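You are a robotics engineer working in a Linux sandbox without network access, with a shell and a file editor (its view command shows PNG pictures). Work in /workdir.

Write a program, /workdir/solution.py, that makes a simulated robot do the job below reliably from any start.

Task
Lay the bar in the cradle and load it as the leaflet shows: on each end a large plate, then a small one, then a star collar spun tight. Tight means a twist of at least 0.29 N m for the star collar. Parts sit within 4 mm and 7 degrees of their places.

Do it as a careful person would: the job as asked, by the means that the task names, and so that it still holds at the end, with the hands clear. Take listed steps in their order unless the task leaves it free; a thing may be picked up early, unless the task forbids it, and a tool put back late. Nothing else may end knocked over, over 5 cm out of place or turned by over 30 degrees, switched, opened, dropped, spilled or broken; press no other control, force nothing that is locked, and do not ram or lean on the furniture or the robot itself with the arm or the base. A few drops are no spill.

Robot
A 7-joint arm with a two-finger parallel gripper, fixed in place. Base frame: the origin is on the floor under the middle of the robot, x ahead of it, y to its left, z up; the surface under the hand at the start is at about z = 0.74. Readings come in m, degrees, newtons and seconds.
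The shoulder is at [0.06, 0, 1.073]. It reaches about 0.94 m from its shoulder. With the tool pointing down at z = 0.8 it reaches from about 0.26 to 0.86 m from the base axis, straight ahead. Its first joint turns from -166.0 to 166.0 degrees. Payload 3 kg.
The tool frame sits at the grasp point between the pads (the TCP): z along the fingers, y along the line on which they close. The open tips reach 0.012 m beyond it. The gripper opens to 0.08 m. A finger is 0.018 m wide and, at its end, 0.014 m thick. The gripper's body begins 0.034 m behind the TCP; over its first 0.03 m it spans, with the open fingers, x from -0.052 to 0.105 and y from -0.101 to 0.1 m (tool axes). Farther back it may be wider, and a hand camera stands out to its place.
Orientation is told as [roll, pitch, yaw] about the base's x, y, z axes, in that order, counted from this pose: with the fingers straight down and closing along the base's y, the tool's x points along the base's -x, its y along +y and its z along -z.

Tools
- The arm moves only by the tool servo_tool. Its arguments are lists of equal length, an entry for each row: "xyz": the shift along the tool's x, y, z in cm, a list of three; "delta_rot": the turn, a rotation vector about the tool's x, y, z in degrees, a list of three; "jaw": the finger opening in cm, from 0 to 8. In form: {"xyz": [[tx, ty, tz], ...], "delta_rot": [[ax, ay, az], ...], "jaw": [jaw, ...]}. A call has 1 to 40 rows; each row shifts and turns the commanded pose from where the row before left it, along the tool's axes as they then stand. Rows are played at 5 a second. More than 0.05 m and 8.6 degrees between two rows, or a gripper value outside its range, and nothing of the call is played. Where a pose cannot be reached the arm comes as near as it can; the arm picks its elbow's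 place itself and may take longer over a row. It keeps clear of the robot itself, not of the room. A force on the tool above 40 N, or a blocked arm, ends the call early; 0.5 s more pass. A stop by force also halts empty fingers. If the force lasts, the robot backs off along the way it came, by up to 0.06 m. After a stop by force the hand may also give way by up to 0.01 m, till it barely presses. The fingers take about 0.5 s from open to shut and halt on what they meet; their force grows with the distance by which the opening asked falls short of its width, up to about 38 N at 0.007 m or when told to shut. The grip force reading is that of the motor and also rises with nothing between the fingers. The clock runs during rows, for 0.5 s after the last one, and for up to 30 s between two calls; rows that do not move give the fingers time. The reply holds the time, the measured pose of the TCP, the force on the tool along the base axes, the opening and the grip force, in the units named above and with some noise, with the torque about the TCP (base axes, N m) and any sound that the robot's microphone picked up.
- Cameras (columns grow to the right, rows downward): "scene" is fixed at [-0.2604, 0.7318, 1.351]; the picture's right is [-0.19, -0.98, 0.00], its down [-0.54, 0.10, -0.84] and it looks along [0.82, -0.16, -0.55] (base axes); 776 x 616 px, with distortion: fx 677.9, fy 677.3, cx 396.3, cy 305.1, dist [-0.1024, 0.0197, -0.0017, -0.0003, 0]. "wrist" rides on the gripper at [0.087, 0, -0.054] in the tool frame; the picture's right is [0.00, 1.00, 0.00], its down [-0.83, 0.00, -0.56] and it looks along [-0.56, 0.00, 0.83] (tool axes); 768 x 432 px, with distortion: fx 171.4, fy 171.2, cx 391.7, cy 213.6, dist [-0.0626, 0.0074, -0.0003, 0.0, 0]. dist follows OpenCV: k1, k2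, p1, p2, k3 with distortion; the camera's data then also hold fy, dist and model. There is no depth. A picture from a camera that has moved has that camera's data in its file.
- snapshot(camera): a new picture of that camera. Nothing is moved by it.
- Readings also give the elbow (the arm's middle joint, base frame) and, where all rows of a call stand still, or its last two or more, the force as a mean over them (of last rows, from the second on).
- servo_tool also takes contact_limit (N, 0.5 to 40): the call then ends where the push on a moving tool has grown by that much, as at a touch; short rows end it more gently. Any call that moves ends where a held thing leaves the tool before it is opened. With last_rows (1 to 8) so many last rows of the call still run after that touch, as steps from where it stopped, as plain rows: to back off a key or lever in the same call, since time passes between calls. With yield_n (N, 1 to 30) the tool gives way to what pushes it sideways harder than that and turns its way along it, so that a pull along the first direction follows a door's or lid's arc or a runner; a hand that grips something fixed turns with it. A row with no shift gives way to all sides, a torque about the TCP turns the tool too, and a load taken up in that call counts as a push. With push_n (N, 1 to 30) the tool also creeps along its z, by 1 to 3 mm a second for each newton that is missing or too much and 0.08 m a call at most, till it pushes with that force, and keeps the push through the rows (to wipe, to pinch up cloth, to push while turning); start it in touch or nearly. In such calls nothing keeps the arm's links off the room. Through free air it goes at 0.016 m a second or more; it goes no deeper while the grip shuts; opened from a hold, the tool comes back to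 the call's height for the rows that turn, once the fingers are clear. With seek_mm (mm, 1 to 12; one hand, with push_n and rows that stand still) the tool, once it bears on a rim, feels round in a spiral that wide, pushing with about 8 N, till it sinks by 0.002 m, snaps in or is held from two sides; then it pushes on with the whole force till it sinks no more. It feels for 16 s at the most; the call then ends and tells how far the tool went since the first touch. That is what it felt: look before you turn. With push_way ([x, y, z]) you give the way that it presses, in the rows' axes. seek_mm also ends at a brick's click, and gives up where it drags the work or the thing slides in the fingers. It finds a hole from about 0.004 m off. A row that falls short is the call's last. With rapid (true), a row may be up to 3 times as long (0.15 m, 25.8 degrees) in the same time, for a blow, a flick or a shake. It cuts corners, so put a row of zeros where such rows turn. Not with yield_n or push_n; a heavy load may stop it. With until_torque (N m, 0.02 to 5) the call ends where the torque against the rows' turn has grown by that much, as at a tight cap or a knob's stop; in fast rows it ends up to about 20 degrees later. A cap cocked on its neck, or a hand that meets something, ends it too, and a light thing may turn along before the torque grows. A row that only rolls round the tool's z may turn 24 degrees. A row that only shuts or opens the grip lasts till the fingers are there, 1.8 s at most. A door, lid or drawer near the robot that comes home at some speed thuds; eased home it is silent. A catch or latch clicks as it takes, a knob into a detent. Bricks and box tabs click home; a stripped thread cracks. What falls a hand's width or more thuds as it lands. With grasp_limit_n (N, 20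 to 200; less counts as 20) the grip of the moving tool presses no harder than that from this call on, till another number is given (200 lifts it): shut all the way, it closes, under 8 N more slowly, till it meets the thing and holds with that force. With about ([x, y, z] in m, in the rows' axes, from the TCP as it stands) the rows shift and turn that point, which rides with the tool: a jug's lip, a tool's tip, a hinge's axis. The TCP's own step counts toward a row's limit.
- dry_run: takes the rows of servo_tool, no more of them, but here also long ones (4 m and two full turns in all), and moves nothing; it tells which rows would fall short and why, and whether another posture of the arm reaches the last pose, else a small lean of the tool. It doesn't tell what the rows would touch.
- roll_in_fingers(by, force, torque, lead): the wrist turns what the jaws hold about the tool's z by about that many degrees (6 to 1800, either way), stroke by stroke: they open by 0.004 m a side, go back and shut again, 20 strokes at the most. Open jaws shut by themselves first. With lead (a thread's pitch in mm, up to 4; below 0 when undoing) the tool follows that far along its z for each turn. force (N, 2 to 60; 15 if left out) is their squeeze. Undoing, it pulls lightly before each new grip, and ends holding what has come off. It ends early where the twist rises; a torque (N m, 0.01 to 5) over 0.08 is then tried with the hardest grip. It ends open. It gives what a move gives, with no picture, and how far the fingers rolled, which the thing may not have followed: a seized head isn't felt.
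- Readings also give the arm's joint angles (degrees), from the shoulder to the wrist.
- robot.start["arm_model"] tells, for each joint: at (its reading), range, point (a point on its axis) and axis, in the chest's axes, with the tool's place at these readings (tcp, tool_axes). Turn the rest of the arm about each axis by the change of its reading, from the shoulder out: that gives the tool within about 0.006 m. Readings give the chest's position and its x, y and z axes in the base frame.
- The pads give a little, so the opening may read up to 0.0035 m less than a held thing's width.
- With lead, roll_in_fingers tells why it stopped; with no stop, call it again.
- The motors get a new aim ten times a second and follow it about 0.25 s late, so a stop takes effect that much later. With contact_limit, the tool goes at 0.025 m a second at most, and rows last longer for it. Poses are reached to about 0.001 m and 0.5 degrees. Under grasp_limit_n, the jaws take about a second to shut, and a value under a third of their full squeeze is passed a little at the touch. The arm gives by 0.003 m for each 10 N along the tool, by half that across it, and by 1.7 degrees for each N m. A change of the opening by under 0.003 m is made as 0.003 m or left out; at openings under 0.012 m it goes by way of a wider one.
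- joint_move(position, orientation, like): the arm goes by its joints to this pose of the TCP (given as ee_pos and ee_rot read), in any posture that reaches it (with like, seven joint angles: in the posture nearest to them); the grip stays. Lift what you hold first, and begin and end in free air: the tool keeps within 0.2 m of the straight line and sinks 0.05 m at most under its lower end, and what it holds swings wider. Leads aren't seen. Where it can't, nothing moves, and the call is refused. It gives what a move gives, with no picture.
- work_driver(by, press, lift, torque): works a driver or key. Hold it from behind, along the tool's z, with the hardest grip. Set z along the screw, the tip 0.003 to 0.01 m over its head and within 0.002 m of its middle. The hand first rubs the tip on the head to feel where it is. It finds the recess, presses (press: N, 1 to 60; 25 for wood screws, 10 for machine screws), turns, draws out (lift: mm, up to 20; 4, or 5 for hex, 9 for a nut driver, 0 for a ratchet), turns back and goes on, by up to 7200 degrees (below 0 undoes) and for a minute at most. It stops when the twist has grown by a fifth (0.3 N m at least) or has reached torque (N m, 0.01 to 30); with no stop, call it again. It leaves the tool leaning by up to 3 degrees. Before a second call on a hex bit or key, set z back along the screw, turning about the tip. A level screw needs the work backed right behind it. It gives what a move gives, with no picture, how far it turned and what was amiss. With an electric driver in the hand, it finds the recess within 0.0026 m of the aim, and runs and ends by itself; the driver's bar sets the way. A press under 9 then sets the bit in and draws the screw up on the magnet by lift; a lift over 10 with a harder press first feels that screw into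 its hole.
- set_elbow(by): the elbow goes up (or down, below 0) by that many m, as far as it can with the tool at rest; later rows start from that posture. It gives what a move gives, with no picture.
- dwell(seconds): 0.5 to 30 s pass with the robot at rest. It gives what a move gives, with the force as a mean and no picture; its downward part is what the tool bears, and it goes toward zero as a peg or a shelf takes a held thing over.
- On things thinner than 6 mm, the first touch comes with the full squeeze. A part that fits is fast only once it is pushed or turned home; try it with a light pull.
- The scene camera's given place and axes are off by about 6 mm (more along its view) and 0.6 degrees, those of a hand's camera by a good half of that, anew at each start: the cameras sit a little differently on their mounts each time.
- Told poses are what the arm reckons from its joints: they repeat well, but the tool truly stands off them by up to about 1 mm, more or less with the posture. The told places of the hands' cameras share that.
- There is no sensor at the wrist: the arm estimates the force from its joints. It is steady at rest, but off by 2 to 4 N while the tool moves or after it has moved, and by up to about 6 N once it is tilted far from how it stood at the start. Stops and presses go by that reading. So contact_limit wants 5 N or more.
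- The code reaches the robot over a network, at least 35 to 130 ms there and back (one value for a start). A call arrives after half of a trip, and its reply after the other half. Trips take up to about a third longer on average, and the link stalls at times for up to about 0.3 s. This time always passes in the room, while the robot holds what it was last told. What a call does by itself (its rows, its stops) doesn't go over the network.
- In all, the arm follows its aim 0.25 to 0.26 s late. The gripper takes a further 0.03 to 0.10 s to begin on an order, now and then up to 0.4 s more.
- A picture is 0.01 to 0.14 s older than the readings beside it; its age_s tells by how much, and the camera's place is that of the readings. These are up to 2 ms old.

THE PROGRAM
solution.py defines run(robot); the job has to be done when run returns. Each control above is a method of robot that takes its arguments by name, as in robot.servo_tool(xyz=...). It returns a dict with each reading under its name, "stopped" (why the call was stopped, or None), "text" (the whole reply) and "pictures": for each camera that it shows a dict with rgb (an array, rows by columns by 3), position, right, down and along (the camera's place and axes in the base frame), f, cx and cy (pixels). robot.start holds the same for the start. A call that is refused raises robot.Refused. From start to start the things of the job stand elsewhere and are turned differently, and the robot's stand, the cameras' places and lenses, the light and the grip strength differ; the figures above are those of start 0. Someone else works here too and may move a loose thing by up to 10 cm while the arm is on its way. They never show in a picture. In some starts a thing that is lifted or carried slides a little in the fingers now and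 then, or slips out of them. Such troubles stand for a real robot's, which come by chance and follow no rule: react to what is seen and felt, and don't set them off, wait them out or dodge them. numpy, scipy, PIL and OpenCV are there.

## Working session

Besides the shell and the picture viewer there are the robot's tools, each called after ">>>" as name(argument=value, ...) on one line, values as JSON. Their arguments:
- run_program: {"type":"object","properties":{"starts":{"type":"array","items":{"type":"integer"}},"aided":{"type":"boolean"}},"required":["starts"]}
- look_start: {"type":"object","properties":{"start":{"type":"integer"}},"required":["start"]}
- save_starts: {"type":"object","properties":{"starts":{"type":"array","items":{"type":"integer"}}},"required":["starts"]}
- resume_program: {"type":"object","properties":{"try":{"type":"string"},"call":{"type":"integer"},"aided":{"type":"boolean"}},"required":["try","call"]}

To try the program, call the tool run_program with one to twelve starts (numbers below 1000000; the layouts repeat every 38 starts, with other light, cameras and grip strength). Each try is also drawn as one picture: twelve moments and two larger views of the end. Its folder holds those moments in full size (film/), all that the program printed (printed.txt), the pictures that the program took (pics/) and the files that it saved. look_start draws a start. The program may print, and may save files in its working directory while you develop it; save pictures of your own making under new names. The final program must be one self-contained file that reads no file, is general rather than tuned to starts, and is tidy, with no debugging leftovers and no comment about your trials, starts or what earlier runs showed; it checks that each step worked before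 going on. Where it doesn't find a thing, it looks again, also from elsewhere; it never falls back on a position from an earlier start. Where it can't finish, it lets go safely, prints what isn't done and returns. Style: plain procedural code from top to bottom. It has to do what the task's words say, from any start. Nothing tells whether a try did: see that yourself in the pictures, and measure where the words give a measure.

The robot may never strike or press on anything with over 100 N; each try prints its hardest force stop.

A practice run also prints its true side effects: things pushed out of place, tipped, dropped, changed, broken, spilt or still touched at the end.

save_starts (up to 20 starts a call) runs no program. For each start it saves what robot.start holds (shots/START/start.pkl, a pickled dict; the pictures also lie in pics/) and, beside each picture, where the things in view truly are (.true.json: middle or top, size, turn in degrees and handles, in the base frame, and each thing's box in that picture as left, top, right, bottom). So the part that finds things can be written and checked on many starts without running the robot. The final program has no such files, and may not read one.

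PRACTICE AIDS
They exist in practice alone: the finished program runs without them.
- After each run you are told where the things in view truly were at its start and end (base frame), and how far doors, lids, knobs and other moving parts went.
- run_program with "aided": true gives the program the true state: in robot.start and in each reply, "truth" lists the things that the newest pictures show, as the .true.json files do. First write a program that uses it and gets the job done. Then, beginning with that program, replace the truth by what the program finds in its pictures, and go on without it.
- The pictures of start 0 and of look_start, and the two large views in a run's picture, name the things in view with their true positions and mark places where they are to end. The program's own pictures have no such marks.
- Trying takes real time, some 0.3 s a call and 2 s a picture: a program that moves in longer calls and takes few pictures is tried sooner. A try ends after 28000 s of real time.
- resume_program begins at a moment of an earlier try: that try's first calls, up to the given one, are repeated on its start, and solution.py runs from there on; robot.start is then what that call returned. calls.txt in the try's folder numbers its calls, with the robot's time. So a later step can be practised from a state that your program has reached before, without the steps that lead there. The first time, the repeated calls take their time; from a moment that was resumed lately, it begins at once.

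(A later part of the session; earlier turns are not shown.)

```bash
cd /workdir && cat src/b_models.py src/d_motion.py src/e_scene.py
```

```text
# ---------------------------------------------------------------- shapes
# A shape is a list of convex solids, each with its material. Its x runs along the bar or the bore.

PRONG = ((0.0147, 0.07), (0.024, 0.07), (0.024, 0.096), (0.019, 0.096), (0.0147, 0.089))
LOBE = [(0, 0)] + [(0.0231 + 0.003 * np.cos(np.radians(6 * a))) * level(a)[:2] for a in range(-30, 31, 5)]
CRADLE = ([("green", box(-0.065, 0.065, -0.08, 0.08, 0, 0.0102))]
          + [("green", box(s * 0.042, s * 0.0537, -0.024, 0.024, 0.01, 0.07)) for s in SIDES]
          + [("green", np.array([[s * x, t * y, z] for x in (0.042, 0.0537) for y, z in PRONG]))
             for s in SIDES for t in SIDES])
BAR = ([("black", lathe(0.0139, -0.0558, 0.0558))]
       + [("chrome", lathe(0.0218, s * 0.0558, s * 0.0612)) for s in SIDES]
       + [("chrome", lathe(0.0118, s * 0.0612, s * 0.1078)) for s in SIDES])
LARGE = [("teal", lathe(0.046, -0.0065, 0.0065, bevel=0.0015))]
SMALL = [("orange", lathe(0.036, -0.0058, 0.0058, bevel=0.0015))]
COLLAR = ([("chrome", np.array([[x, y, z] for x in (-0.0062, 0.0062) for y, z in LOBE]) @ turn(AXIS, a))
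           for a in range(0, 360, 60)] + [("chrome", lathe(0.0175, -0.009, 0.009))])
STAND = ([("wood", box(-0.08, 0.08, -0.045, 0.045, 0, 0.006))]
         + [("wood", box(x - 0.003, x + 0.003, -0.04, 0.04, 0.006, 0.022))
            for x in (-0.062, -0.042, -0.0095, 0.0092, 0.039, 0.0645)])
LEAFLET = [("paper", lattice(np.linspace(-0.21, 0.21, 15), np.linspace(0.006, 0.32, 12), [0]) @ turn(AXIS, -54))]
HAND = [box(-0.02, 0.02, -0.1, 0.1, -0.05, -0.034), box(-0.032, 0.032, -0.1, 0.1, -0.1, -0.05),
        box(0.02, 0.105, -0.03, 0.03, -0.1, -0.034), box(-0.055, 0.055, -0.055, 0.055, -0.27, -0.064)]
WRIST = [box(-0.055, 0.055, -0.14, 0.14, -0.33, -0.13)]
PADS = np.array([[-0.0006, s * 0.0455, 0.0026] for s in SIDES])
HEADINGS = [turn(UP, a) for a in range(0, 360, 10)]

# What sets a material apart: a mix of the logarithms of red, green and blue, its least value, its fall at an edge.
TRAITS = {"teal": ((-1, 1, 0), 0.28, 0.2), "orange": ((1, -1, 0), 0.34, 0.2), "green": ((-1, 1, 0), 0.09, 0.08),
          "black": ((0, -1, 0), 0.8, 0.25), "wood": ((0, 1, -1), 0.14, 0.09)}

# Where the parts stand in a stand, how far from the bar's middle they belong, and the thread's pitch.
SLOTS = {"large plate": np.array([-0.052, 0, 0.054]), "small plate": np.array([0, 0, 0.044]),
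         "collar": np.array([0.052, 0, 0.032])}
SEATS = {"large plate": 0.0675, "small plate": 0.08, "collar": 0.0945}
BORE = 0.0128
PITCH = 0.002
TIGHT = 0.29
TRIES = [(0, 0.0003)] * 2 + [(r * level(a))[:2] for r in (0.0022, 0.004) for a in range(90, 450, 60)]


# ---------------------------------------------------------------- moving
# A pose is a pair of a point and a rotation matrix. The scene maps names to things, each with its shape,
# its pose (p, R) and what it is on: a stand, the cradle, the hand, or None for the table.
# A grip is a pose of the tool in a thing's own axes, with its cost, the opening on the way in, the width
# when shut, and whether a part can go on the bar in it.
Grip = namedtuple("Grip", "cost p R opening width direct", defaults=(True,))


def tool_pose(reading):
    R = Rotation.from_euler("xyz", reading["ee_rot"], degrees=True).as_matrix() @ TOOL_DOWN
    return np.array(reading["ee_pos"]), R


def shifted(pose, by):
    return pose[0] + by, pose[1]


def move(arm, *poses, jaw=None, step=0.03, rest=0, **options):
    """Go through the poses in straight lines, then rest. False where the arm was stopped or fell short."""
    arm.jaw = arm.jaw if jaw is None else jaw
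    (p, R), rows = arm.aim, []
    for goal, attitude in poses:
        angle = np.degrees(Rotation.from_matrix(R.T @ attitude).magnitude())
        for left in range(int(max(np.linalg.norm(goal - p) / step, angle / 7.6)) + 1, 0, -1):
            shift = np.round(100 * R.T @ (goal - p) / left, 2)
            spin = np.round(Rotation.from_matrix(R.T @ attitude).as_rotvec(degrees=True) / left, 2)
            rows.append((shift.tolist(), spin.tolist()))
            p, R = p + R @ shift / 100, R @ rotation(spin)
    rows += [([0, 0, 0], [0, 0, 0])] * rest
    arm.aim = p, R
    for first in range(0, len(rows), 40):
        xyz, spins = map(list, zip(*rows[first:first + 40]))
        arm.reading = arm.robot.servo_tool(xyz=xyz, delta_rot=spins, jaw=[100 * arm.jaw] * len(xyz), **options)
        if arm.reading["stopped"] or "out of reach" in arm.reading["text"]:
            arm.aim = tool_pose(arm.reading)
            return False
    return True


def grip(arm, opening):
    move(arm, jaw=opening, rest=2)
    return arm.reading["width"]


def settle(arm, pose, **options):
    """Go to a pose in free air and take out what the readings show to be left over."""
    for _ in range(2):
        arrived = move(arm, pose, rest=1, **options)
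        arm.aim = tool_pose(arm.reading)
        if not arrived:
            return False
    return True


def shortfall(arm, pose, direction):
    return (pose[0] - tool_pose(arm.reading)[0]) @ direction


def wrist_room(pose):
    """What is left of the arm's stretch (m) at a pose, and the roll of the wrist (degrees) there."""
    p, R = pose
    x, y, z = (SHOULDER - p + 0.207 * R[:, 2]) @ R
    return 0.708 - np.hypot(z, np.hypot(x, y) - 0.088), 45 + wrap(heading((x, y)) - 45)


def fingers(opening, width):
    """The room that the fingers take as they close from the opening to the width."""
    return [box(-0.009, 0.009, s * width / 2, s * (opening / 2 + 0.014), -0.034, 0.012) for s in SIDES]


def with_load(scene, base):
    return [base] + [name for name, thing in scene.items() if thing.on == base]


def solids_of(scene, but=()):
    return [solid for name, t in scene.items() if name not in but for solid in placed(t.shape, t.p, t.R)]


def obstacles(scene, but=()):
    """Points on and between the corners of the things that are not in the hand."""
    solids = solids_of(scene, [*but, *with_load(scene, "hand")])
    points = np.vstack([np.zeros(3)] + [c + part * (np.roll(c, k, 0) - c) for _, c in solids
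                                        for k in (1, 2, len(c) // 2) for part in np.arange(0, 1, 0.15)])
    return points[np.unique(np.round(points / 0.005), axis=0, return_index=True)[1]]


def clearance(points, pose, bodies, floor=TABLE):
    """The least gap (below 0: overlap) between the points or the floor and boxes that ride with the tool."""
    p, R = pose
    local, gaps = (points - p) @ R, []
    for body in bodies:
        beyond = np.maximum(body.min(0) - local, local - body.max(0))
        gaps += [(np.linalg.norm(beyond.clip(0), axis=1) + beyond.max(1).clip(None, 0)).min(),
                 (p[2] + body @ R[2]).min() - floor]
    return min(gaps)


def choose(scene, name, grips, misses):
    """The cheapest of the grips that is in reach, clear of other things and unlike the attitudes that missed."""
    thing, points = scene[name], obstacles(scene, but=[name])

    def merit(choice):
        pose = thing.p + thing.R @ choice.p, thing.R @ choice.R
        stretch, roll = wrist_room(pose)
        fault = min(0, stretch + 0.004, (142 - abs(roll - 45)) / 1000, clearance(points, pose, HAND) - 0.006,
                    clearance(points, pose, fingers(choice.opening, choice.width)))
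        alike = sum(np.trace(R.T @ pose[1]) > 2.9 for R in misses)
        return 1e4 * fault - choice.cost - 0.02 * abs(roll - 20) - 60 * alike

    return max(grips, key=merit)


def way(start, goal):
    """Poses from one to the other, with the wrist turning the way round that its joint allows."""
    ends = []
    for p, R in (start, goal):
        lean = swing(-UP, R[:, 2])
        yaw = heading(-rotation(-lean) @ R[:, 0])
        ends.append(np.array([*p, *lean, bearing(p) + 45 + wrap(yaw - bearing(p) - 45)]))
    change = ends[1] - ends[0]
    count = int(max(np.linalg.norm(change[:3]) / 0.028, np.linalg.norm(change[3:]) / 7)) + 2
    return [(x[:3], rotation(x[3:6]) @ pointing_down(x[6])) for x in np.linspace(*ends, count)]


def travel(arm, scene, goal, jaw=None):
    """Go to a pose by the lowest way that keeps the hand and its load clear of everything."""
    half = max(arm.reading["width"], jaw or 0) / 2 + 0.02
    bodies = HAND + [box(-0.01, 0.01, -half, half, -0.034, 0.012)]
    for thing in scene.values():
        if thing.on == "hand":
            bodies += [corners for _, corners in placed(thing.shape, *arm.hold)]
    points = obstacles(scene)
    wanted = min(0.015, clearance(points, arm.aim, bodies), clearance(points, goal, bodies)) - 0.002
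    for lift in np.arange(0, 0.15, 0.02):
        poses = way(shifted(arm.aim, lift * UP), shifted(goal, lift * UP))
        if min(clearance(points, pose, bodies) for pose in poses) > max(wanted, 0.004):
            break
    if not move(arm, *poses, goal, jaw=jaw, rest=1):
        raise Trouble(arm.reading["stopped"] or "the place is out of reach")
    arm.aim = tool_pose(arm.reading)


# ---------------------------------------------------------------- keeping track of things

def look(arm):
    view = make_view(arm.robot.snapshot(camera="wrist")["pictures"]["wrist"], arm.shift)
    half = arm.reading["width"] / 2
    fingers = [("finger", box(-0.01, 0.01, s * half, s * (half + 0.018), -0.034, 0.012)) for s in SIDES]
    view["fingers"] = placed(fingers, *tool_pose(arm.reading))
    return view


def joint_shape(scene, names):
    """The things as one shape, in the axes of the first."""
    first = scene[names[0]]
    return [solid for name in names
            for solid in placed(scene[name].shape, (scene[name].p - first.p) @ first.R, first.R.T @ scene[name].R)]


def put(scene, names, p, R):
    """Give the first thing this pose, and take the others along."""
    origin, change = scene[names[0]].p, R @ scene[names[0]].R.T
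    for name in names:
        scene[name].p = p + change @ (scene[name].p - origin)
        scene[name].R = Rotation.from_matrix(change @ scene[name].R).as_matrix()


def measure(views, scene, names, freedom, least=0.33, **options):
    """Fit things that move as one, and note their new pose if enough of their rim was seen."""
    first, others = scene[names[0]], solids_of(scene, but=[*names, "leaflet"])
    seen, p, R = best_fit(views, joint_shape(scene, names), first.p, first.R, freedom, others, **options)
    if seen > least:
        put(scene, names, p, R)
    return seen > least


def lookouts(centre):
    """Poses from which the wrist camera sees the table about a place, from three sides."""
    az = bearing(centre)
    middle = at_height(SHOULDER + level(az) * np.clip(reach(centre) - 0.12, 0.45, 0.68), 1.0)
    return [(middle + level(az + 90) * 0.1 * s, pointing_down(az + 50 * s)) for s in (-1, 0, 1)]


def elbow_aside(arm):
    return abs(arm.reading["joint angles"][2])


def go_aloft(arm, scene, pose):
    """Go to a pose high over the table; by the joints where the elbow has swung aside or the straight way is barred."""
    if elbow_aside(arm) > 40 and arm.aim[0][2] < ALOFT:
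        arm.reading = arm.robot.set_elbow(by=0.3)
    if elbow_aside(arm) <= 40 or arm.aim[0][2] < ALOFT:
        try:
            travel(arm, scene, pose)
            if elbow_aside(arm) < 55:
                return
        except Trouble:
            if arm.aim[0][2] < ALOFT:
                raise
    az, angles = bearing(pose[0]), Rotation.from_matrix(pose[1] @ TOOL_DOWN).as_euler("xyz", degrees=True)
    try:
        arm.reading = arm.robot.joint_move(position=pose[0].tolist(), orientation=angles.tolist(),
                                           like=[az, 10, 0, 120, 0, 55, wrap(az - angles[2])])
        arm.aim = tool_pose(arm.reading)
    except arm.robot.Refused:
        travel(arm, scene, pose)


def look_round(arm, scene, centre):
    """Look at a place from three sides."""
    views = []
    for pose in lookouts(centre):
        go_aloft(arm, scene, pose)
        views.append(look(arm))
    return views


def look_closely(arm, scene, place):
    az, views = bearing(place), []
    for yaw in (-80, 0, 80):
        travel(arm, scene, (at_height(SHOULDER + level(az) * min(reach(place), 0.78), 0.9), pointing_down(az + yaw)))
        views.append(look(arm))
    return views


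def locate(arm, scene, base, views=None, least=0.42):
    """Bring up to date the place of a thing on the table and its load. Where it has gone, look round for it."""
    names, thing = with_load(scene, base), scene[base]
    views = views or [look(arm)]
    if measure(views, scene, names, (4, 4, 0, 0, 0, 3), least, axes=np.eye(3)):
        return views
    attitudes = [turn(UP, a) @ thing.R for a in range(-60, 61, 10)]
    found = find(views, joint_shape(scene, names), thing.p, 0.14, attitudes)
    if not found:
        views = look_round(arm, scene, thing.p)
        found = find(views, joint_shape(scene, names), thing.p, 0.25, attitudes, count=6)
    if not found:
        raise Trouble(f"the {base} was not found")
    put(scene, names, *found[0][1:])
    return views


def hover(arm, scene, name, grips):
    """Hold the hand over a thing, freshly measured from there. Gives the grip and the pose in which to take it."""
    thing = scene[name]
    for least in (0.42, 0.38, 0.34, 0.3, 0.26):
        choice = choose(scene, name, grips, arm.misses)
        above = at_height(thing.p + thing.R @ choice.p, HOVER), thing.R @ choice.R
        travel(arm, scene, above, jaw=choice.opening)
        views = locate(arm, scene, thing.on or name, least=least)
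        if thing.on and not measure(views, scene, [name], (1, 3, 0, 5, 0, 2), spans=(6, 4, 3, 2, 2)):
            raise Trouble(f"the {name} is not in its place")
        if len(views) == 1 and np.linalg.norm((thing.p + thing.R @ choice.p - above[0])[:2]) < 0.015:
            return choice, (thing.p + thing.R @ choice.p, thing.R @ choice.R)
    raise Trouble(f"the {name} could not be pinned down")


def outward(scene, name):
    """The direction from the middle of the cradle to the end that a part belongs on."""
    u = scene["cradle"].R[:, 0]
    leftward = u * np.sign(u @ level(bearing(scene["cradle"].p) + 90))
    return leftward if name.startswith("left") else -leftward


def likely_places(views, scene, shape, centre, radius):
    """Places about a centre where a shape's material shows and no known thing accounts for it, best first."""
    material, steps = shape[0][0], np.arange(-radius - 0.1, radius + 0.1, 0.004)
    grid = at_height(centre, 0.762) + lattice(steps, steps, [0])
    known = [solid for solid in solids_of(scene) if solid[0] in (material, "black")]
    votes, seen = 0, 0
    for view in views:
        free = np.ones_like(view["glints"], np.float32)
        for _, rim, _, _ in silhouettes(view, known + view["fingers"]):
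            if (project(view, rim) != -1).all():
                cv2.fillConvexPoly(free, project(view, rim).astype(np.int32), 0)
        pixels = project(view, grid)
        weight = in_view(view, pixels) * sample(cv2.erode(free, np.ones((7, 7))), pixels)
        votes += weight * np.sqrt(sample(view["maps"].get(material, view["glints"]), pixels))
        seen += weight
    x, y, _ = ((grid - scene["leaflet"].p) @ scene["leaflet"].R).T
    agreed = ((votes / np.maximum(seen, 2)) ** 4 * ((abs(x) > 0.22) | (y < 0))).reshape(len(steps), -1)
    size = np.ptp(corners_of([solid for solid in shape if solid[0] == material]), axis=0).max()
    distance = np.linalg.norm((grid - centre)[:, :2], axis=1)
    score = (gaussian_filter(agreed, size / 0.016) - gaussian_filter(agreed, size / 0.004)).ravel()
    score *= np.exp(-distance / 0.4) * (distance < radius) * (reach(grid) < 0.95)
    places = []
    while score.max() > 0.04 and len(places) < 3:
        places.append(grid[score.argmax()])
        score[np.linalg.norm(grid - places[-1], axis=1) < size] = 0
    return places


def note_pose(scene, name, p, R):
    """Note how a thing was found: on the bar, back in its slot, or loose."""
    thing, (side, _, kind) = scene[name], name.partition(" ")
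    R = R @ turn(UP, 180 * (R[2, 0] < 0))
    R = max((R @ turn(AXIS, a) for a in range(0, 360, 60 if thing.shape is COLLAR else 3)), key=lambda R: R[2, 2])
    thing.p, thing.R, thing.on = p, R, None
    if kind:
        bar, stand, axis = scene["bar"], scene[f"{side} stand"], R[:, 0]
        for base, centre in (("cradle", bar.p + (p - bar.p) @ bar.R[:, 0] * bar.R[:, 0]),
                             (f"{side} stand", stand.p + stand.R @ SLOTS[kind])):
            u = scene[base].R[:, 0] * np.sign(scene[base].R[:, 0] @ axis)
            if np.linalg.norm(p - centre) < 0.005 and u @ axis > 0.97:
                thing.p, thing.R, thing.on = centre, rotation(swing(axis, u)) @ R, base
        half = corners_of(thing.shape)[:, 0].max()
        if axis @ UP > 0.98 and p[2] < TABLE + half + 0.003:
            thing.p, thing.R = at_height(p, TABLE + half), rotation(swing(axis, UP)) @ R


def find_again(arm, scene, name):
    """Search about its last known place for a thing that has fallen or gone astray, last of all on the bar."""
    thing, cradle = scene[name], scene["cradle"]
    rest = {other: scene[other] for other in scene if other != name}
    seats = at_height(cradle.p, BAR_HEIGHT) + np.outer(np.arange(-0.02, 0.021, 0.002) + 0.09 * (name != "bar"),
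                                                       outward(scene, name))
    on_bar = [(seats[10], [(seats, cradle.R)])] * int(np.linalg.norm(seats[10] - thing.p) < 0.06)
    for aside in (0, 0.2, -0.2):
        views = look_round(arm, rest, thing.p + aside * level(bearing(thing.p) + 90))
        for place, seeds in [(place, []) for place in likely_places(views, rest, thing.shape, thing.p, 0.35)] + on_bar:
            views = look_closely(arm, rest, place)
            place = (likely_places(views, rest, thing.shape, place, 0.04) + [place])[0]
            seen, p, R = any_pose(views, thing.shape, place, solids_of(rest, but=["leaflet"]), seeds)
            if seen > 0.43:
                return note_pose(scene, name, p, R)
    raise Trouble(f"the {name} was not found")


def find_leaflet(views, scene):
    """The leaflet stands behind the cradle. Its room is how far before it the table is known to reach."""
    across = heading(scene["right stand"].p - scene["left stand"].p)
    spots = [lattice(np.arange(x, x + 0.08, 0.005), np.arange(0.06, 0.17, 0.004), [0])
             for x in np.arange(-0.24, 0.2, 0.08)]
    attitudes = [turn(UP, across + a) for a in range(-20, 21, 2)]
    _, p, R = max((best_match(views, LEAFLET, scene["cradle"].p + part @ R.T, R) for R in attitudes for part in spots),
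                  key=lambda f: f[0])
    return SimpleNamespace(shape=LEAFLET, p=p, R=R, on=None, room=(p - scene["bar"].p) @ R[:, 1])


def survey(arm):
    """Find the cradle, the bar, the two stands with their parts and the leaflet, and set the wrist camera right."""
    scene, pictures = {}, dict(arm.robot.start["pictures"])
    first = pictures["wrist"]
    for attempt in range(4):
        views = [make_view(picture) for picture in pictures.values()]
        score, centre, _ = search(views, CRADLE, np.array([0.4, 0.2, TABLE]), 0.8, HEADINGS[:18], count=6)[0]
        if score > 0.28:
            break
        p = at_height(arm.aim[0], 1.1)
        go_aloft(arm, scene, (p, pointing_down(bearing(p) + 60 * (attempt - 1))))
        pictures = {camera: arm.robot.snapshot(camera=camera)["pictures"][camera] for camera in pictures}
    else:
        raise Trouble("the cradle was not found")
    pictures = [view["picture"] for view in look_round(arm, scene, centre)]
    arm.shift = camera_shift([first] + pictures, *tool_pose(arm.reading))
    views = [make_view(picture, arm.shift) for picture in pictures]
    loaded = LARGE + placed(SMALL, SLOTS["small plate"] - SLOTS["large plate"]) + placed(STAND, -SLOTS["large plate"])
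    for aside in (0, -0.12, 0.12, None):
        cradles = find(views, CRADLE, centre, 0.15, HEADINGS[:18])
        bars = find(views, BAR, at_height(centre, 0.762), 0.35, HEADINGS[:18], count=6)
        stands = find(views, loaded, centre + SLOTS["large plate"][2] * UP, 0.55)[:2]
        if cradles and bars and len(stands) == 2:
            break
        if aside is None:
            raise Trouble("the cradle, the bar and both stands were not all found")
        cradles = cradles or find(views, CRADLE, centre, 0.7, HEADINGS[:18], count=8)
        centre = cradles[0][1] if cradles else centre
        views = look_round(arm, scene, centre + aside * level(bearing(centre) + 90))
    scene["cradle"] = SimpleNamespace(shape=CRADLE, p=cradles[0][1], R=cradles[0][2], on=None, home=cradles[0][1])
    scene["bar"] = SimpleNamespace(shape=BAR, p=bars[0][1], R=bars[0][2], on=None)
    for side, (_, p, R) in zip(("right", "left"), sorted(stands, key=lambda stand: bearing(stand[1]))):
        p = p - R @ SLOTS["large plate"]
        scene[f"{side} stand"] = SimpleNamespace(shape=STAND, p=p, R=R, on=None)
        for kind, shape in (("large plate", LARGE), ("small plate", SMALL), ("collar", COLLAR)):
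            scene[f"{side} {kind}"] = SimpleNamespace(shape=shape, p=p + R @ SLOTS[kind], R=R, on=f"{side} stand")
    scene["leaflet"] = find_leaflet(views, scene)
    return scene
```

```bash
cd /workdir && sed -n 1,250p src/f_job.py
```

```text
# ---------------------------------------------------------------- the steps of the job

def check_hold(arm, name):
    if arm.reading["width"] < 0.006:
        raise Trouble(f"the {name} slipped out of the fingers")


def draw_near(arm, scene, name):
    """Where a stand's collar is all but out of reach, draw the stand a little nearer by the plate in its slot."""
    stand = scene[name]
    excess = reach(stand.p + stand.R @ SLOTS["collar"]) - 0.835
    if excess > 0.003:
        pull = -min(0.032, 0.01 + 1.2 * excess) * stand.R[:, 0]
        move(arm, shifted(arm.aim, pull), shifted(arm.aim, 0.95 * pull), step=0.004, contact_limit=20)
        put(scene, with_load(scene, name), stand.p + 0.95 * pull, stand.R)


def tilted(tilt, roll, yaw=0):
    """A tool attitude that closes across a part's bore: tilted out of its plane with the camera's side going down,
    and rolled about its axis."""
    return turn(AXIS, roll) @ turn(UP, yaw) @ turn(ACROSS, -tilt) @ pointing_down(0)


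def grips_for(thing):
    """The ways to take the bar or a part, with some more for a part that has fallen."""
    if thing.shape is BAR:
        attitudes = [(abs(lean), tilted(0, lean, yaw)) for lean in range(-24, 25, 4) for yaw in (0, 180)]
        return [Grip(lean, -(0.002 + 0.0002 * lean) * R[:, 2], R, 0.046, 0.027) for lean, R in attitudes]
    half, radius = corners_of(thing.shape).max(0)[:2]
    attitudes = [(abs(lean) + 5 * abs(tilt), turn(AXIS, lean) @ turn(ACROSS, tilt) @ pointing_down(yaw))
                 for lean in range(-45, 46, 5) for tilt in (0, -4, 4) for yaw in (-90, 90)]
    by_faces = [Grip(cost, (0.009 - radius) * R[:, 2], R, 0.036, 2 * half - 0.001) for cost, R in attitudes]
    rolls = range(0, 360, 60 if thing.shape is COLLAR else 15)
    from_face = [Grip(100 + abs(tilt + 65) + 2000 * out + flip / 12, out * AXIS, tilted(tilt, roll) @ turn(UP, flip),
                      0.08, 0.071, not flip)
                 for tilt in range(-75, -44, 10) for roll in rolls
                 for out in (0.004, 0.0075, 0.0105) for flip in (0, 180)]
    if thing.shape is COLLAR:
        attitudes = [(tilt + 4 * abs(roll), 0.0025 + 0.00035 * abs(roll), tilted(tilt, roll, yaw))
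                     for tilt in (15, 20, 25) for roll in (0, -5, 5, -10, 10) for yaw in (0, 180)]
        usual = [Grip(cost, -out * R[:, 2], R, 0.07, 0.05) for cost, out, R in attitudes]
        more = ([g._replace(opening=0.068, width=0.05) for g in from_face]
                + [g._replace(cost=g.cost + 200, p=0.6 * g.p, direct=False) for g in by_faces])
    elif thing.shape is SMALL:
        usual, more = by_faces, from_face
    else:
        attitudes = [tilted(-77, roll) for roll in rolls]
        usual, more = by_faces, [Grip(100, 0.012 * AXIS + s * 0.029 * R[:, 1], R, 0.044, 0.036, False)
                                 for R in attitudes for s in SIDES]
    return usual if thing.on else usual + more


def seize(arm, scene, name, grips):
    """Shut the fingers on a thing in the best of the grips. Gives that grip and the tool's pose before they shut."""
    choice, pose = hover(arm, scene, name, grips)
    approach = pose[1][:, 2]
    arm.misses += [pose[1]] * (not scene[name].on)
    settle(arm, shifted(pose, -0.04 * approach), contact_limit=15)
    move(arm, pose, step=0.01, rest=1, contact_limit=15)
    if scene[name].shape is LARGE and not choice.direct and 0.003 < shortfall(arm, pose, approach) < 0.015:
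        move(arm, rest=5, push_n=8, seek_mm=4)
        arm.aim = tool_pose(arm.reading)
        move(arm, shifted(arm.aim, shortfall(arm, pose, approach) * approach), rest=1, contact_limit=15)
    if shortfall(arm, pose, approach) > 0.004:
        raise Trouble(f"the fingers met something on their way to the {name}")
    pose = tool_pose(arm.reading)
    if abs(grip(arm, 0) - choice.width) > 0.005:
        raise Trouble(f"the fingers did not close on the {name}")
    return choice, pose


def take(arm, scene, name, height):
    """Pick a thing up and lift its middle to this height. Tells whether it can go to its place in this grip."""
    thing = scene[name]
    choice, (p, R) = seize(arm, scene, name, grips_for(thing))
    axis = thing.R[:, 0] @ R
    squared = axis * (ACROSS if abs(axis[1]) > 0.7 else 1 - ACROSS)
    arm.hold = (thing.p - p) @ R * [1, not choice.direct, 1], rotation(swing(axis, unit(squared))) @ R.T @ thing.R
    stand, thing.on = thing.on, "hand"
    if stand and name.endswith("small plate"):
        draw_near(arm, scene, stand)
    arm.taken, arm.misses = arm.aim, []
    move(arm, shifted(arm.aim, max(height - thing.p[2], 0.03) * UP), step=0.015, rest=1)
    check_hold(arm, name)
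    return choice.direct


def pinched(arm):
    return abs(arm.hold[1][1, 0]) > 0.7


def on_table(scene, p):
    """How far a place lies behind the line up to which the table is known to reach."""
    leaflet = scene["leaflet"]
    return (p - leaflet.p) @ leaflet.R[:, 1] + leaflet.room


def free_place(arm, scene, name):
    """Where to set the held part down so that the hand can take it anew: on its rim if the hand can do that,
    else flat. Gives its middle and the tool's pose."""
    thing, points = scene[name], obstacles(scene)
    half, radius = corners_of(thing.shape).max(0)[:2]
    steps, choices = np.arange(-0.3, 0.31, 0.025), []
    for p in at_height(scene["cradle"].p, TABLE + radius) + lattice(steps, steps, [0]):
        room = np.linalg.norm((points - p)[:, :2], axis=1).min()
        if room > 0.05 and 0.02 < on_table(scene, p) < scene["leaflet"].room - 0.05 and 0.45 < reach(p) < 0.76:
            ways = [(0, p, level(bearing(p)), pointing_down(bearing(p) + 90))] if pinched(arm) else [
                (0.3, at_height(p, TABLE + half), UP, pointing_down(bearing(p))),
                *[(0, p, level(yaw), tilted(-77, 0, yaw + 180)) for yaw in bearing(p) + [-70, -50, 50, 70]]]
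            for cost, centre, u, attitude in ways:
                pose = holding(arm, centre, u, attitude)
                gap = min(clearance(points, shifted(pose, -back * pose[1][:, 2]), HAND + WRIST, TABLE - 0.015)
                          for back in (0, 0.04))
                cost += np.linalg.norm(p - thing.p) - 3 * min(room, 0.09) - 20 * min(gap, wrist_room(pose)[0], 0.02)
                choices.append((cost, centre, pose))
    if not choices:
        raise Trouble(f"there is no room to set the {name} down")
    return min(choices, key=lambda choice: choice[0])[1:]


def set_down(arm, scene, name):
    thing, (p, pose) = scene[name], free_place(arm, scene, name)
    travel(arm, scene, shifted(pose, 0.03 * UP))
    check_hold(arm, name)
    move(arm, shifted(pose, -0.002 * UP), step=0.005, rest=1, contact_limit=8)
    grip(arm, arm.reading["width"] + (0.012 if pinched(arm) else 0.0032))
    thing.p, thing.R, thing.on = p, pose[1] @ arm.hold[1], None
    clear = shifted(arm.aim, -0.03 * pose[1][:, 2])
    move(arm, clear, step=0.005)
    move(arm, (at_height(clear[0], HOVER), clear[1]))
    find_again(arm, scene, name)


def fetch(arm, scene, name):
    """Take a part in a grip in which it can go on the bar. Gives the tool's attitude for that."""
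    for _ in range(4):
        direct, u = take(arm, scene, name, BAR_HEIGHT), outward(scene, name)
        if direct and pinched(arm):
            return pointing_down(heading(outward(scene, "left")) - 90)
        pose = min((holding(arm, scene["bar"].p + 0.128 * u, u, pointing_down(heading(u) + yaw)) for yaw in (0, 180)),
                   key=lambda pose: pose[1][:, 2] @ u)
        if direct and (pose[1][2, 2] < -0.85 or wrist_room(pose)[0] > 0):
            return pose[1]
        set_down(arm, scene, name)
    raise Trouble(f"the {name} does not stay upright")


def line_up(arm, scene, name, goal, freedom):
    """Carry the held thing to a pose by the cradle, and from there measure both in one picture."""
    thing = scene[name]
    for least in (0.42, 0.38, 0.34, 0.3, 0.26):
        travel(arm, scene, goal())
        p, R = tool_pose(arm.reading)
        thing.p, thing.R = p + R @ arm.hold[0], R @ arm.hold[1]
        views = [look(arm)]
        if not measure(views, scene, [name], freedom, least=0.25, shifts=[-0.006 * UP, -0.01 * UP]):
            raise Trouble(f"the {name} does not show in the hand")
        arm.hold = (thing.p - p) @ R, R.T @ thing.R
        if len(locate(arm, scene, "cradle", views, least)) == 1 and np.linalg.norm(goal()[0] - p) < 0.012:
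            return
    raise Trouble("the cradle could not be pinned down")


def holding(arm, centre, u, attitude):
    """The tool pose, near this attitude, that has the held thing's middle at centre and its axis along u."""
    axis = attitude @ arm.hold[1][:, 0]
    R = rotation(swing(axis * np.sign(axis @ u), u)) @ attitude
    return centre - R @ arm.hold[0], R


def square_cradle(arm, scene):
    """Turn the cradle so that the bar will lie across the arm, with the open fingers in its notches."""
    cradle = scene["cradle"]
    for _ in range(12):
        error = wrap(bearing(cradle.p) + 96 - heading(cradle.R[:, 0]), 180)
        if -14 < error < 8:
            return
        tip = cradle.R.T @ level(bearing(cradle.p) - 90)
        yaw = bearing(cradle.p) + 6 - error - heading(cradle.R[:, 0])
        grips = [Grip(lean, (0.088 + 0.0004 * lean) * UP, turn(tip, lean) @ pointing_down(yaw), 0.08, 0.08)
                 for lean in range(0, 17, 2)]
        _, (p, R) = hover(arm, scene, "cradle", grips)
        error = wrap(bearing(cradle.p) + 96 - heading(cradle.R[:, 0]), 180)
        lean = rotation(swing(-UP, R[:, 2]))
        lag = 7 * np.sign(error)
        poses = [(p, lean @ turn(UP, a) @ lean.T @ R) for a in np.linspace(0, error + lag, int(abs(error) / 2.2) + 4)]
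        settle(arm, shifted(poses[0], 0.035 * UP))
        if move(arm, poses[0], step=0.01, contact_limit=12):
            move(arm, *poses, contact_limit=25)
            turned = heading(arm.aim[1][:, 1]) - heading(R[:, 1]) - lag
            move(arm, (p, lean @ turn(UP, turned) @ lean.T @ R), step=0.002)
            put(scene, ["cradle"], cradle.p, turn(UP, turned) @ cradle.R)
        move(arm, (at_height(p, HOVER), arm.aim[1]), rest=1)
        locate(arm, scene, "cradle")
    raise Trouble("the cradle could not be turned")


def parking_place(scene):
    """A place for the cradle in easy reach, clear of the stands and of the table's edge."""
    start = scene["cradle"].p
    out, side = level(bearing(start)), level(bearing(start) + 90)
    slots = [scene[f"{end} stand"].p + scene[f"{end} stand"].R @ SLOTS["large plate"] for end in ("right", "left")]

    def cost(p):
        room = min(np.linalg.norm((p - slot)[:2]) for slot in slots)
        faults = [0.03 - (start - p) @ out, reach(p) - 0.68, 0.19 - room, 0.07 - on_table(scene, p)]
        return np.linalg.norm(p - start) + np.maximum(faults, 0) @ [2, 3, 5, 10]

    return min((start - 0.01 * a * out + 0.01 * b * side for a in range(13) for b in range(-5, 6)), key=cost)


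def drag(arm, scene, name, shift):
    """Draw a thing that the fingers hold over the table, and let go of it."""
    thing, (p, R) = scene[name], tool_pose(arm.reading)
    move(arm, (p + 0.001 * UP + shift, R), step=0.008, rest=1)
    put(scene, with_load(scene, name), thing.p + (tool_pose(arm.reading)[0] - p) * [1, 1, 0], thing.R)
    grip(arm, 0.05)
    move(arm, (at_height(arm.aim[0], HOVER + 0.02), arm.aim[1]), rest=1)


def slide(arm, scene, name, shift):
    """Shift the fallen bar by one of its ends, or the cradle by the bar in it."""
    if name == "bar":
        grips = [g._replace(p=g.p + s * 0.085 * AXIS, width=0.023) for g in grips_for(scene[name]) for s in SIDES]
    else:
        attitudes = [(abs(lean), tilted(-14, lean, yaw)) for lean in range(-20, 21, 5) for yaw in (0, 180)]
        grips = [Grip(lean, (BAR_HEIGHT - TABLE + 0.003) * UP + 0.008 * R[:, 0], R, 0.046, 0.029)
                 for lean, R in attitudes]
    arm.misses = []
    seize(arm, scene, name, grips)
    drag(arm, scene, name, shift)
    arm.misses = []


def make_room(arm, scene, name):
    """Part a fallen thing from the cradle that it lies against."""
    mover, other = ("bar", "cradle") if name == "bar" else ("cradle", name)
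    thing, names = scene[mover], with_load(scene, mover)
    bodies, points = [corners for _, corners in joint_shape(scene, names)], obstacles(scene, but=[*names, other])

    def cost(shift):
        p = thing.p + shift
        faults = [0.02 - clearance(points, (p, thing.R), bodies, 0), reach(p) - 0.72, 0.05 - on_table(scene, p)]
        return np.maximum(faults, 0) @ [10, 3, 10] - np.linalg.norm((p - scene[other].p)[:2])

    away = heading(thing.p - scene[other].p)
    shifts = [r * level(away + a) for r in (0.04, 0.06, 0.08) for a in range(-75, 76, 15)]
    slide(arm, scene, mover, min(shifts, key=cost))
```

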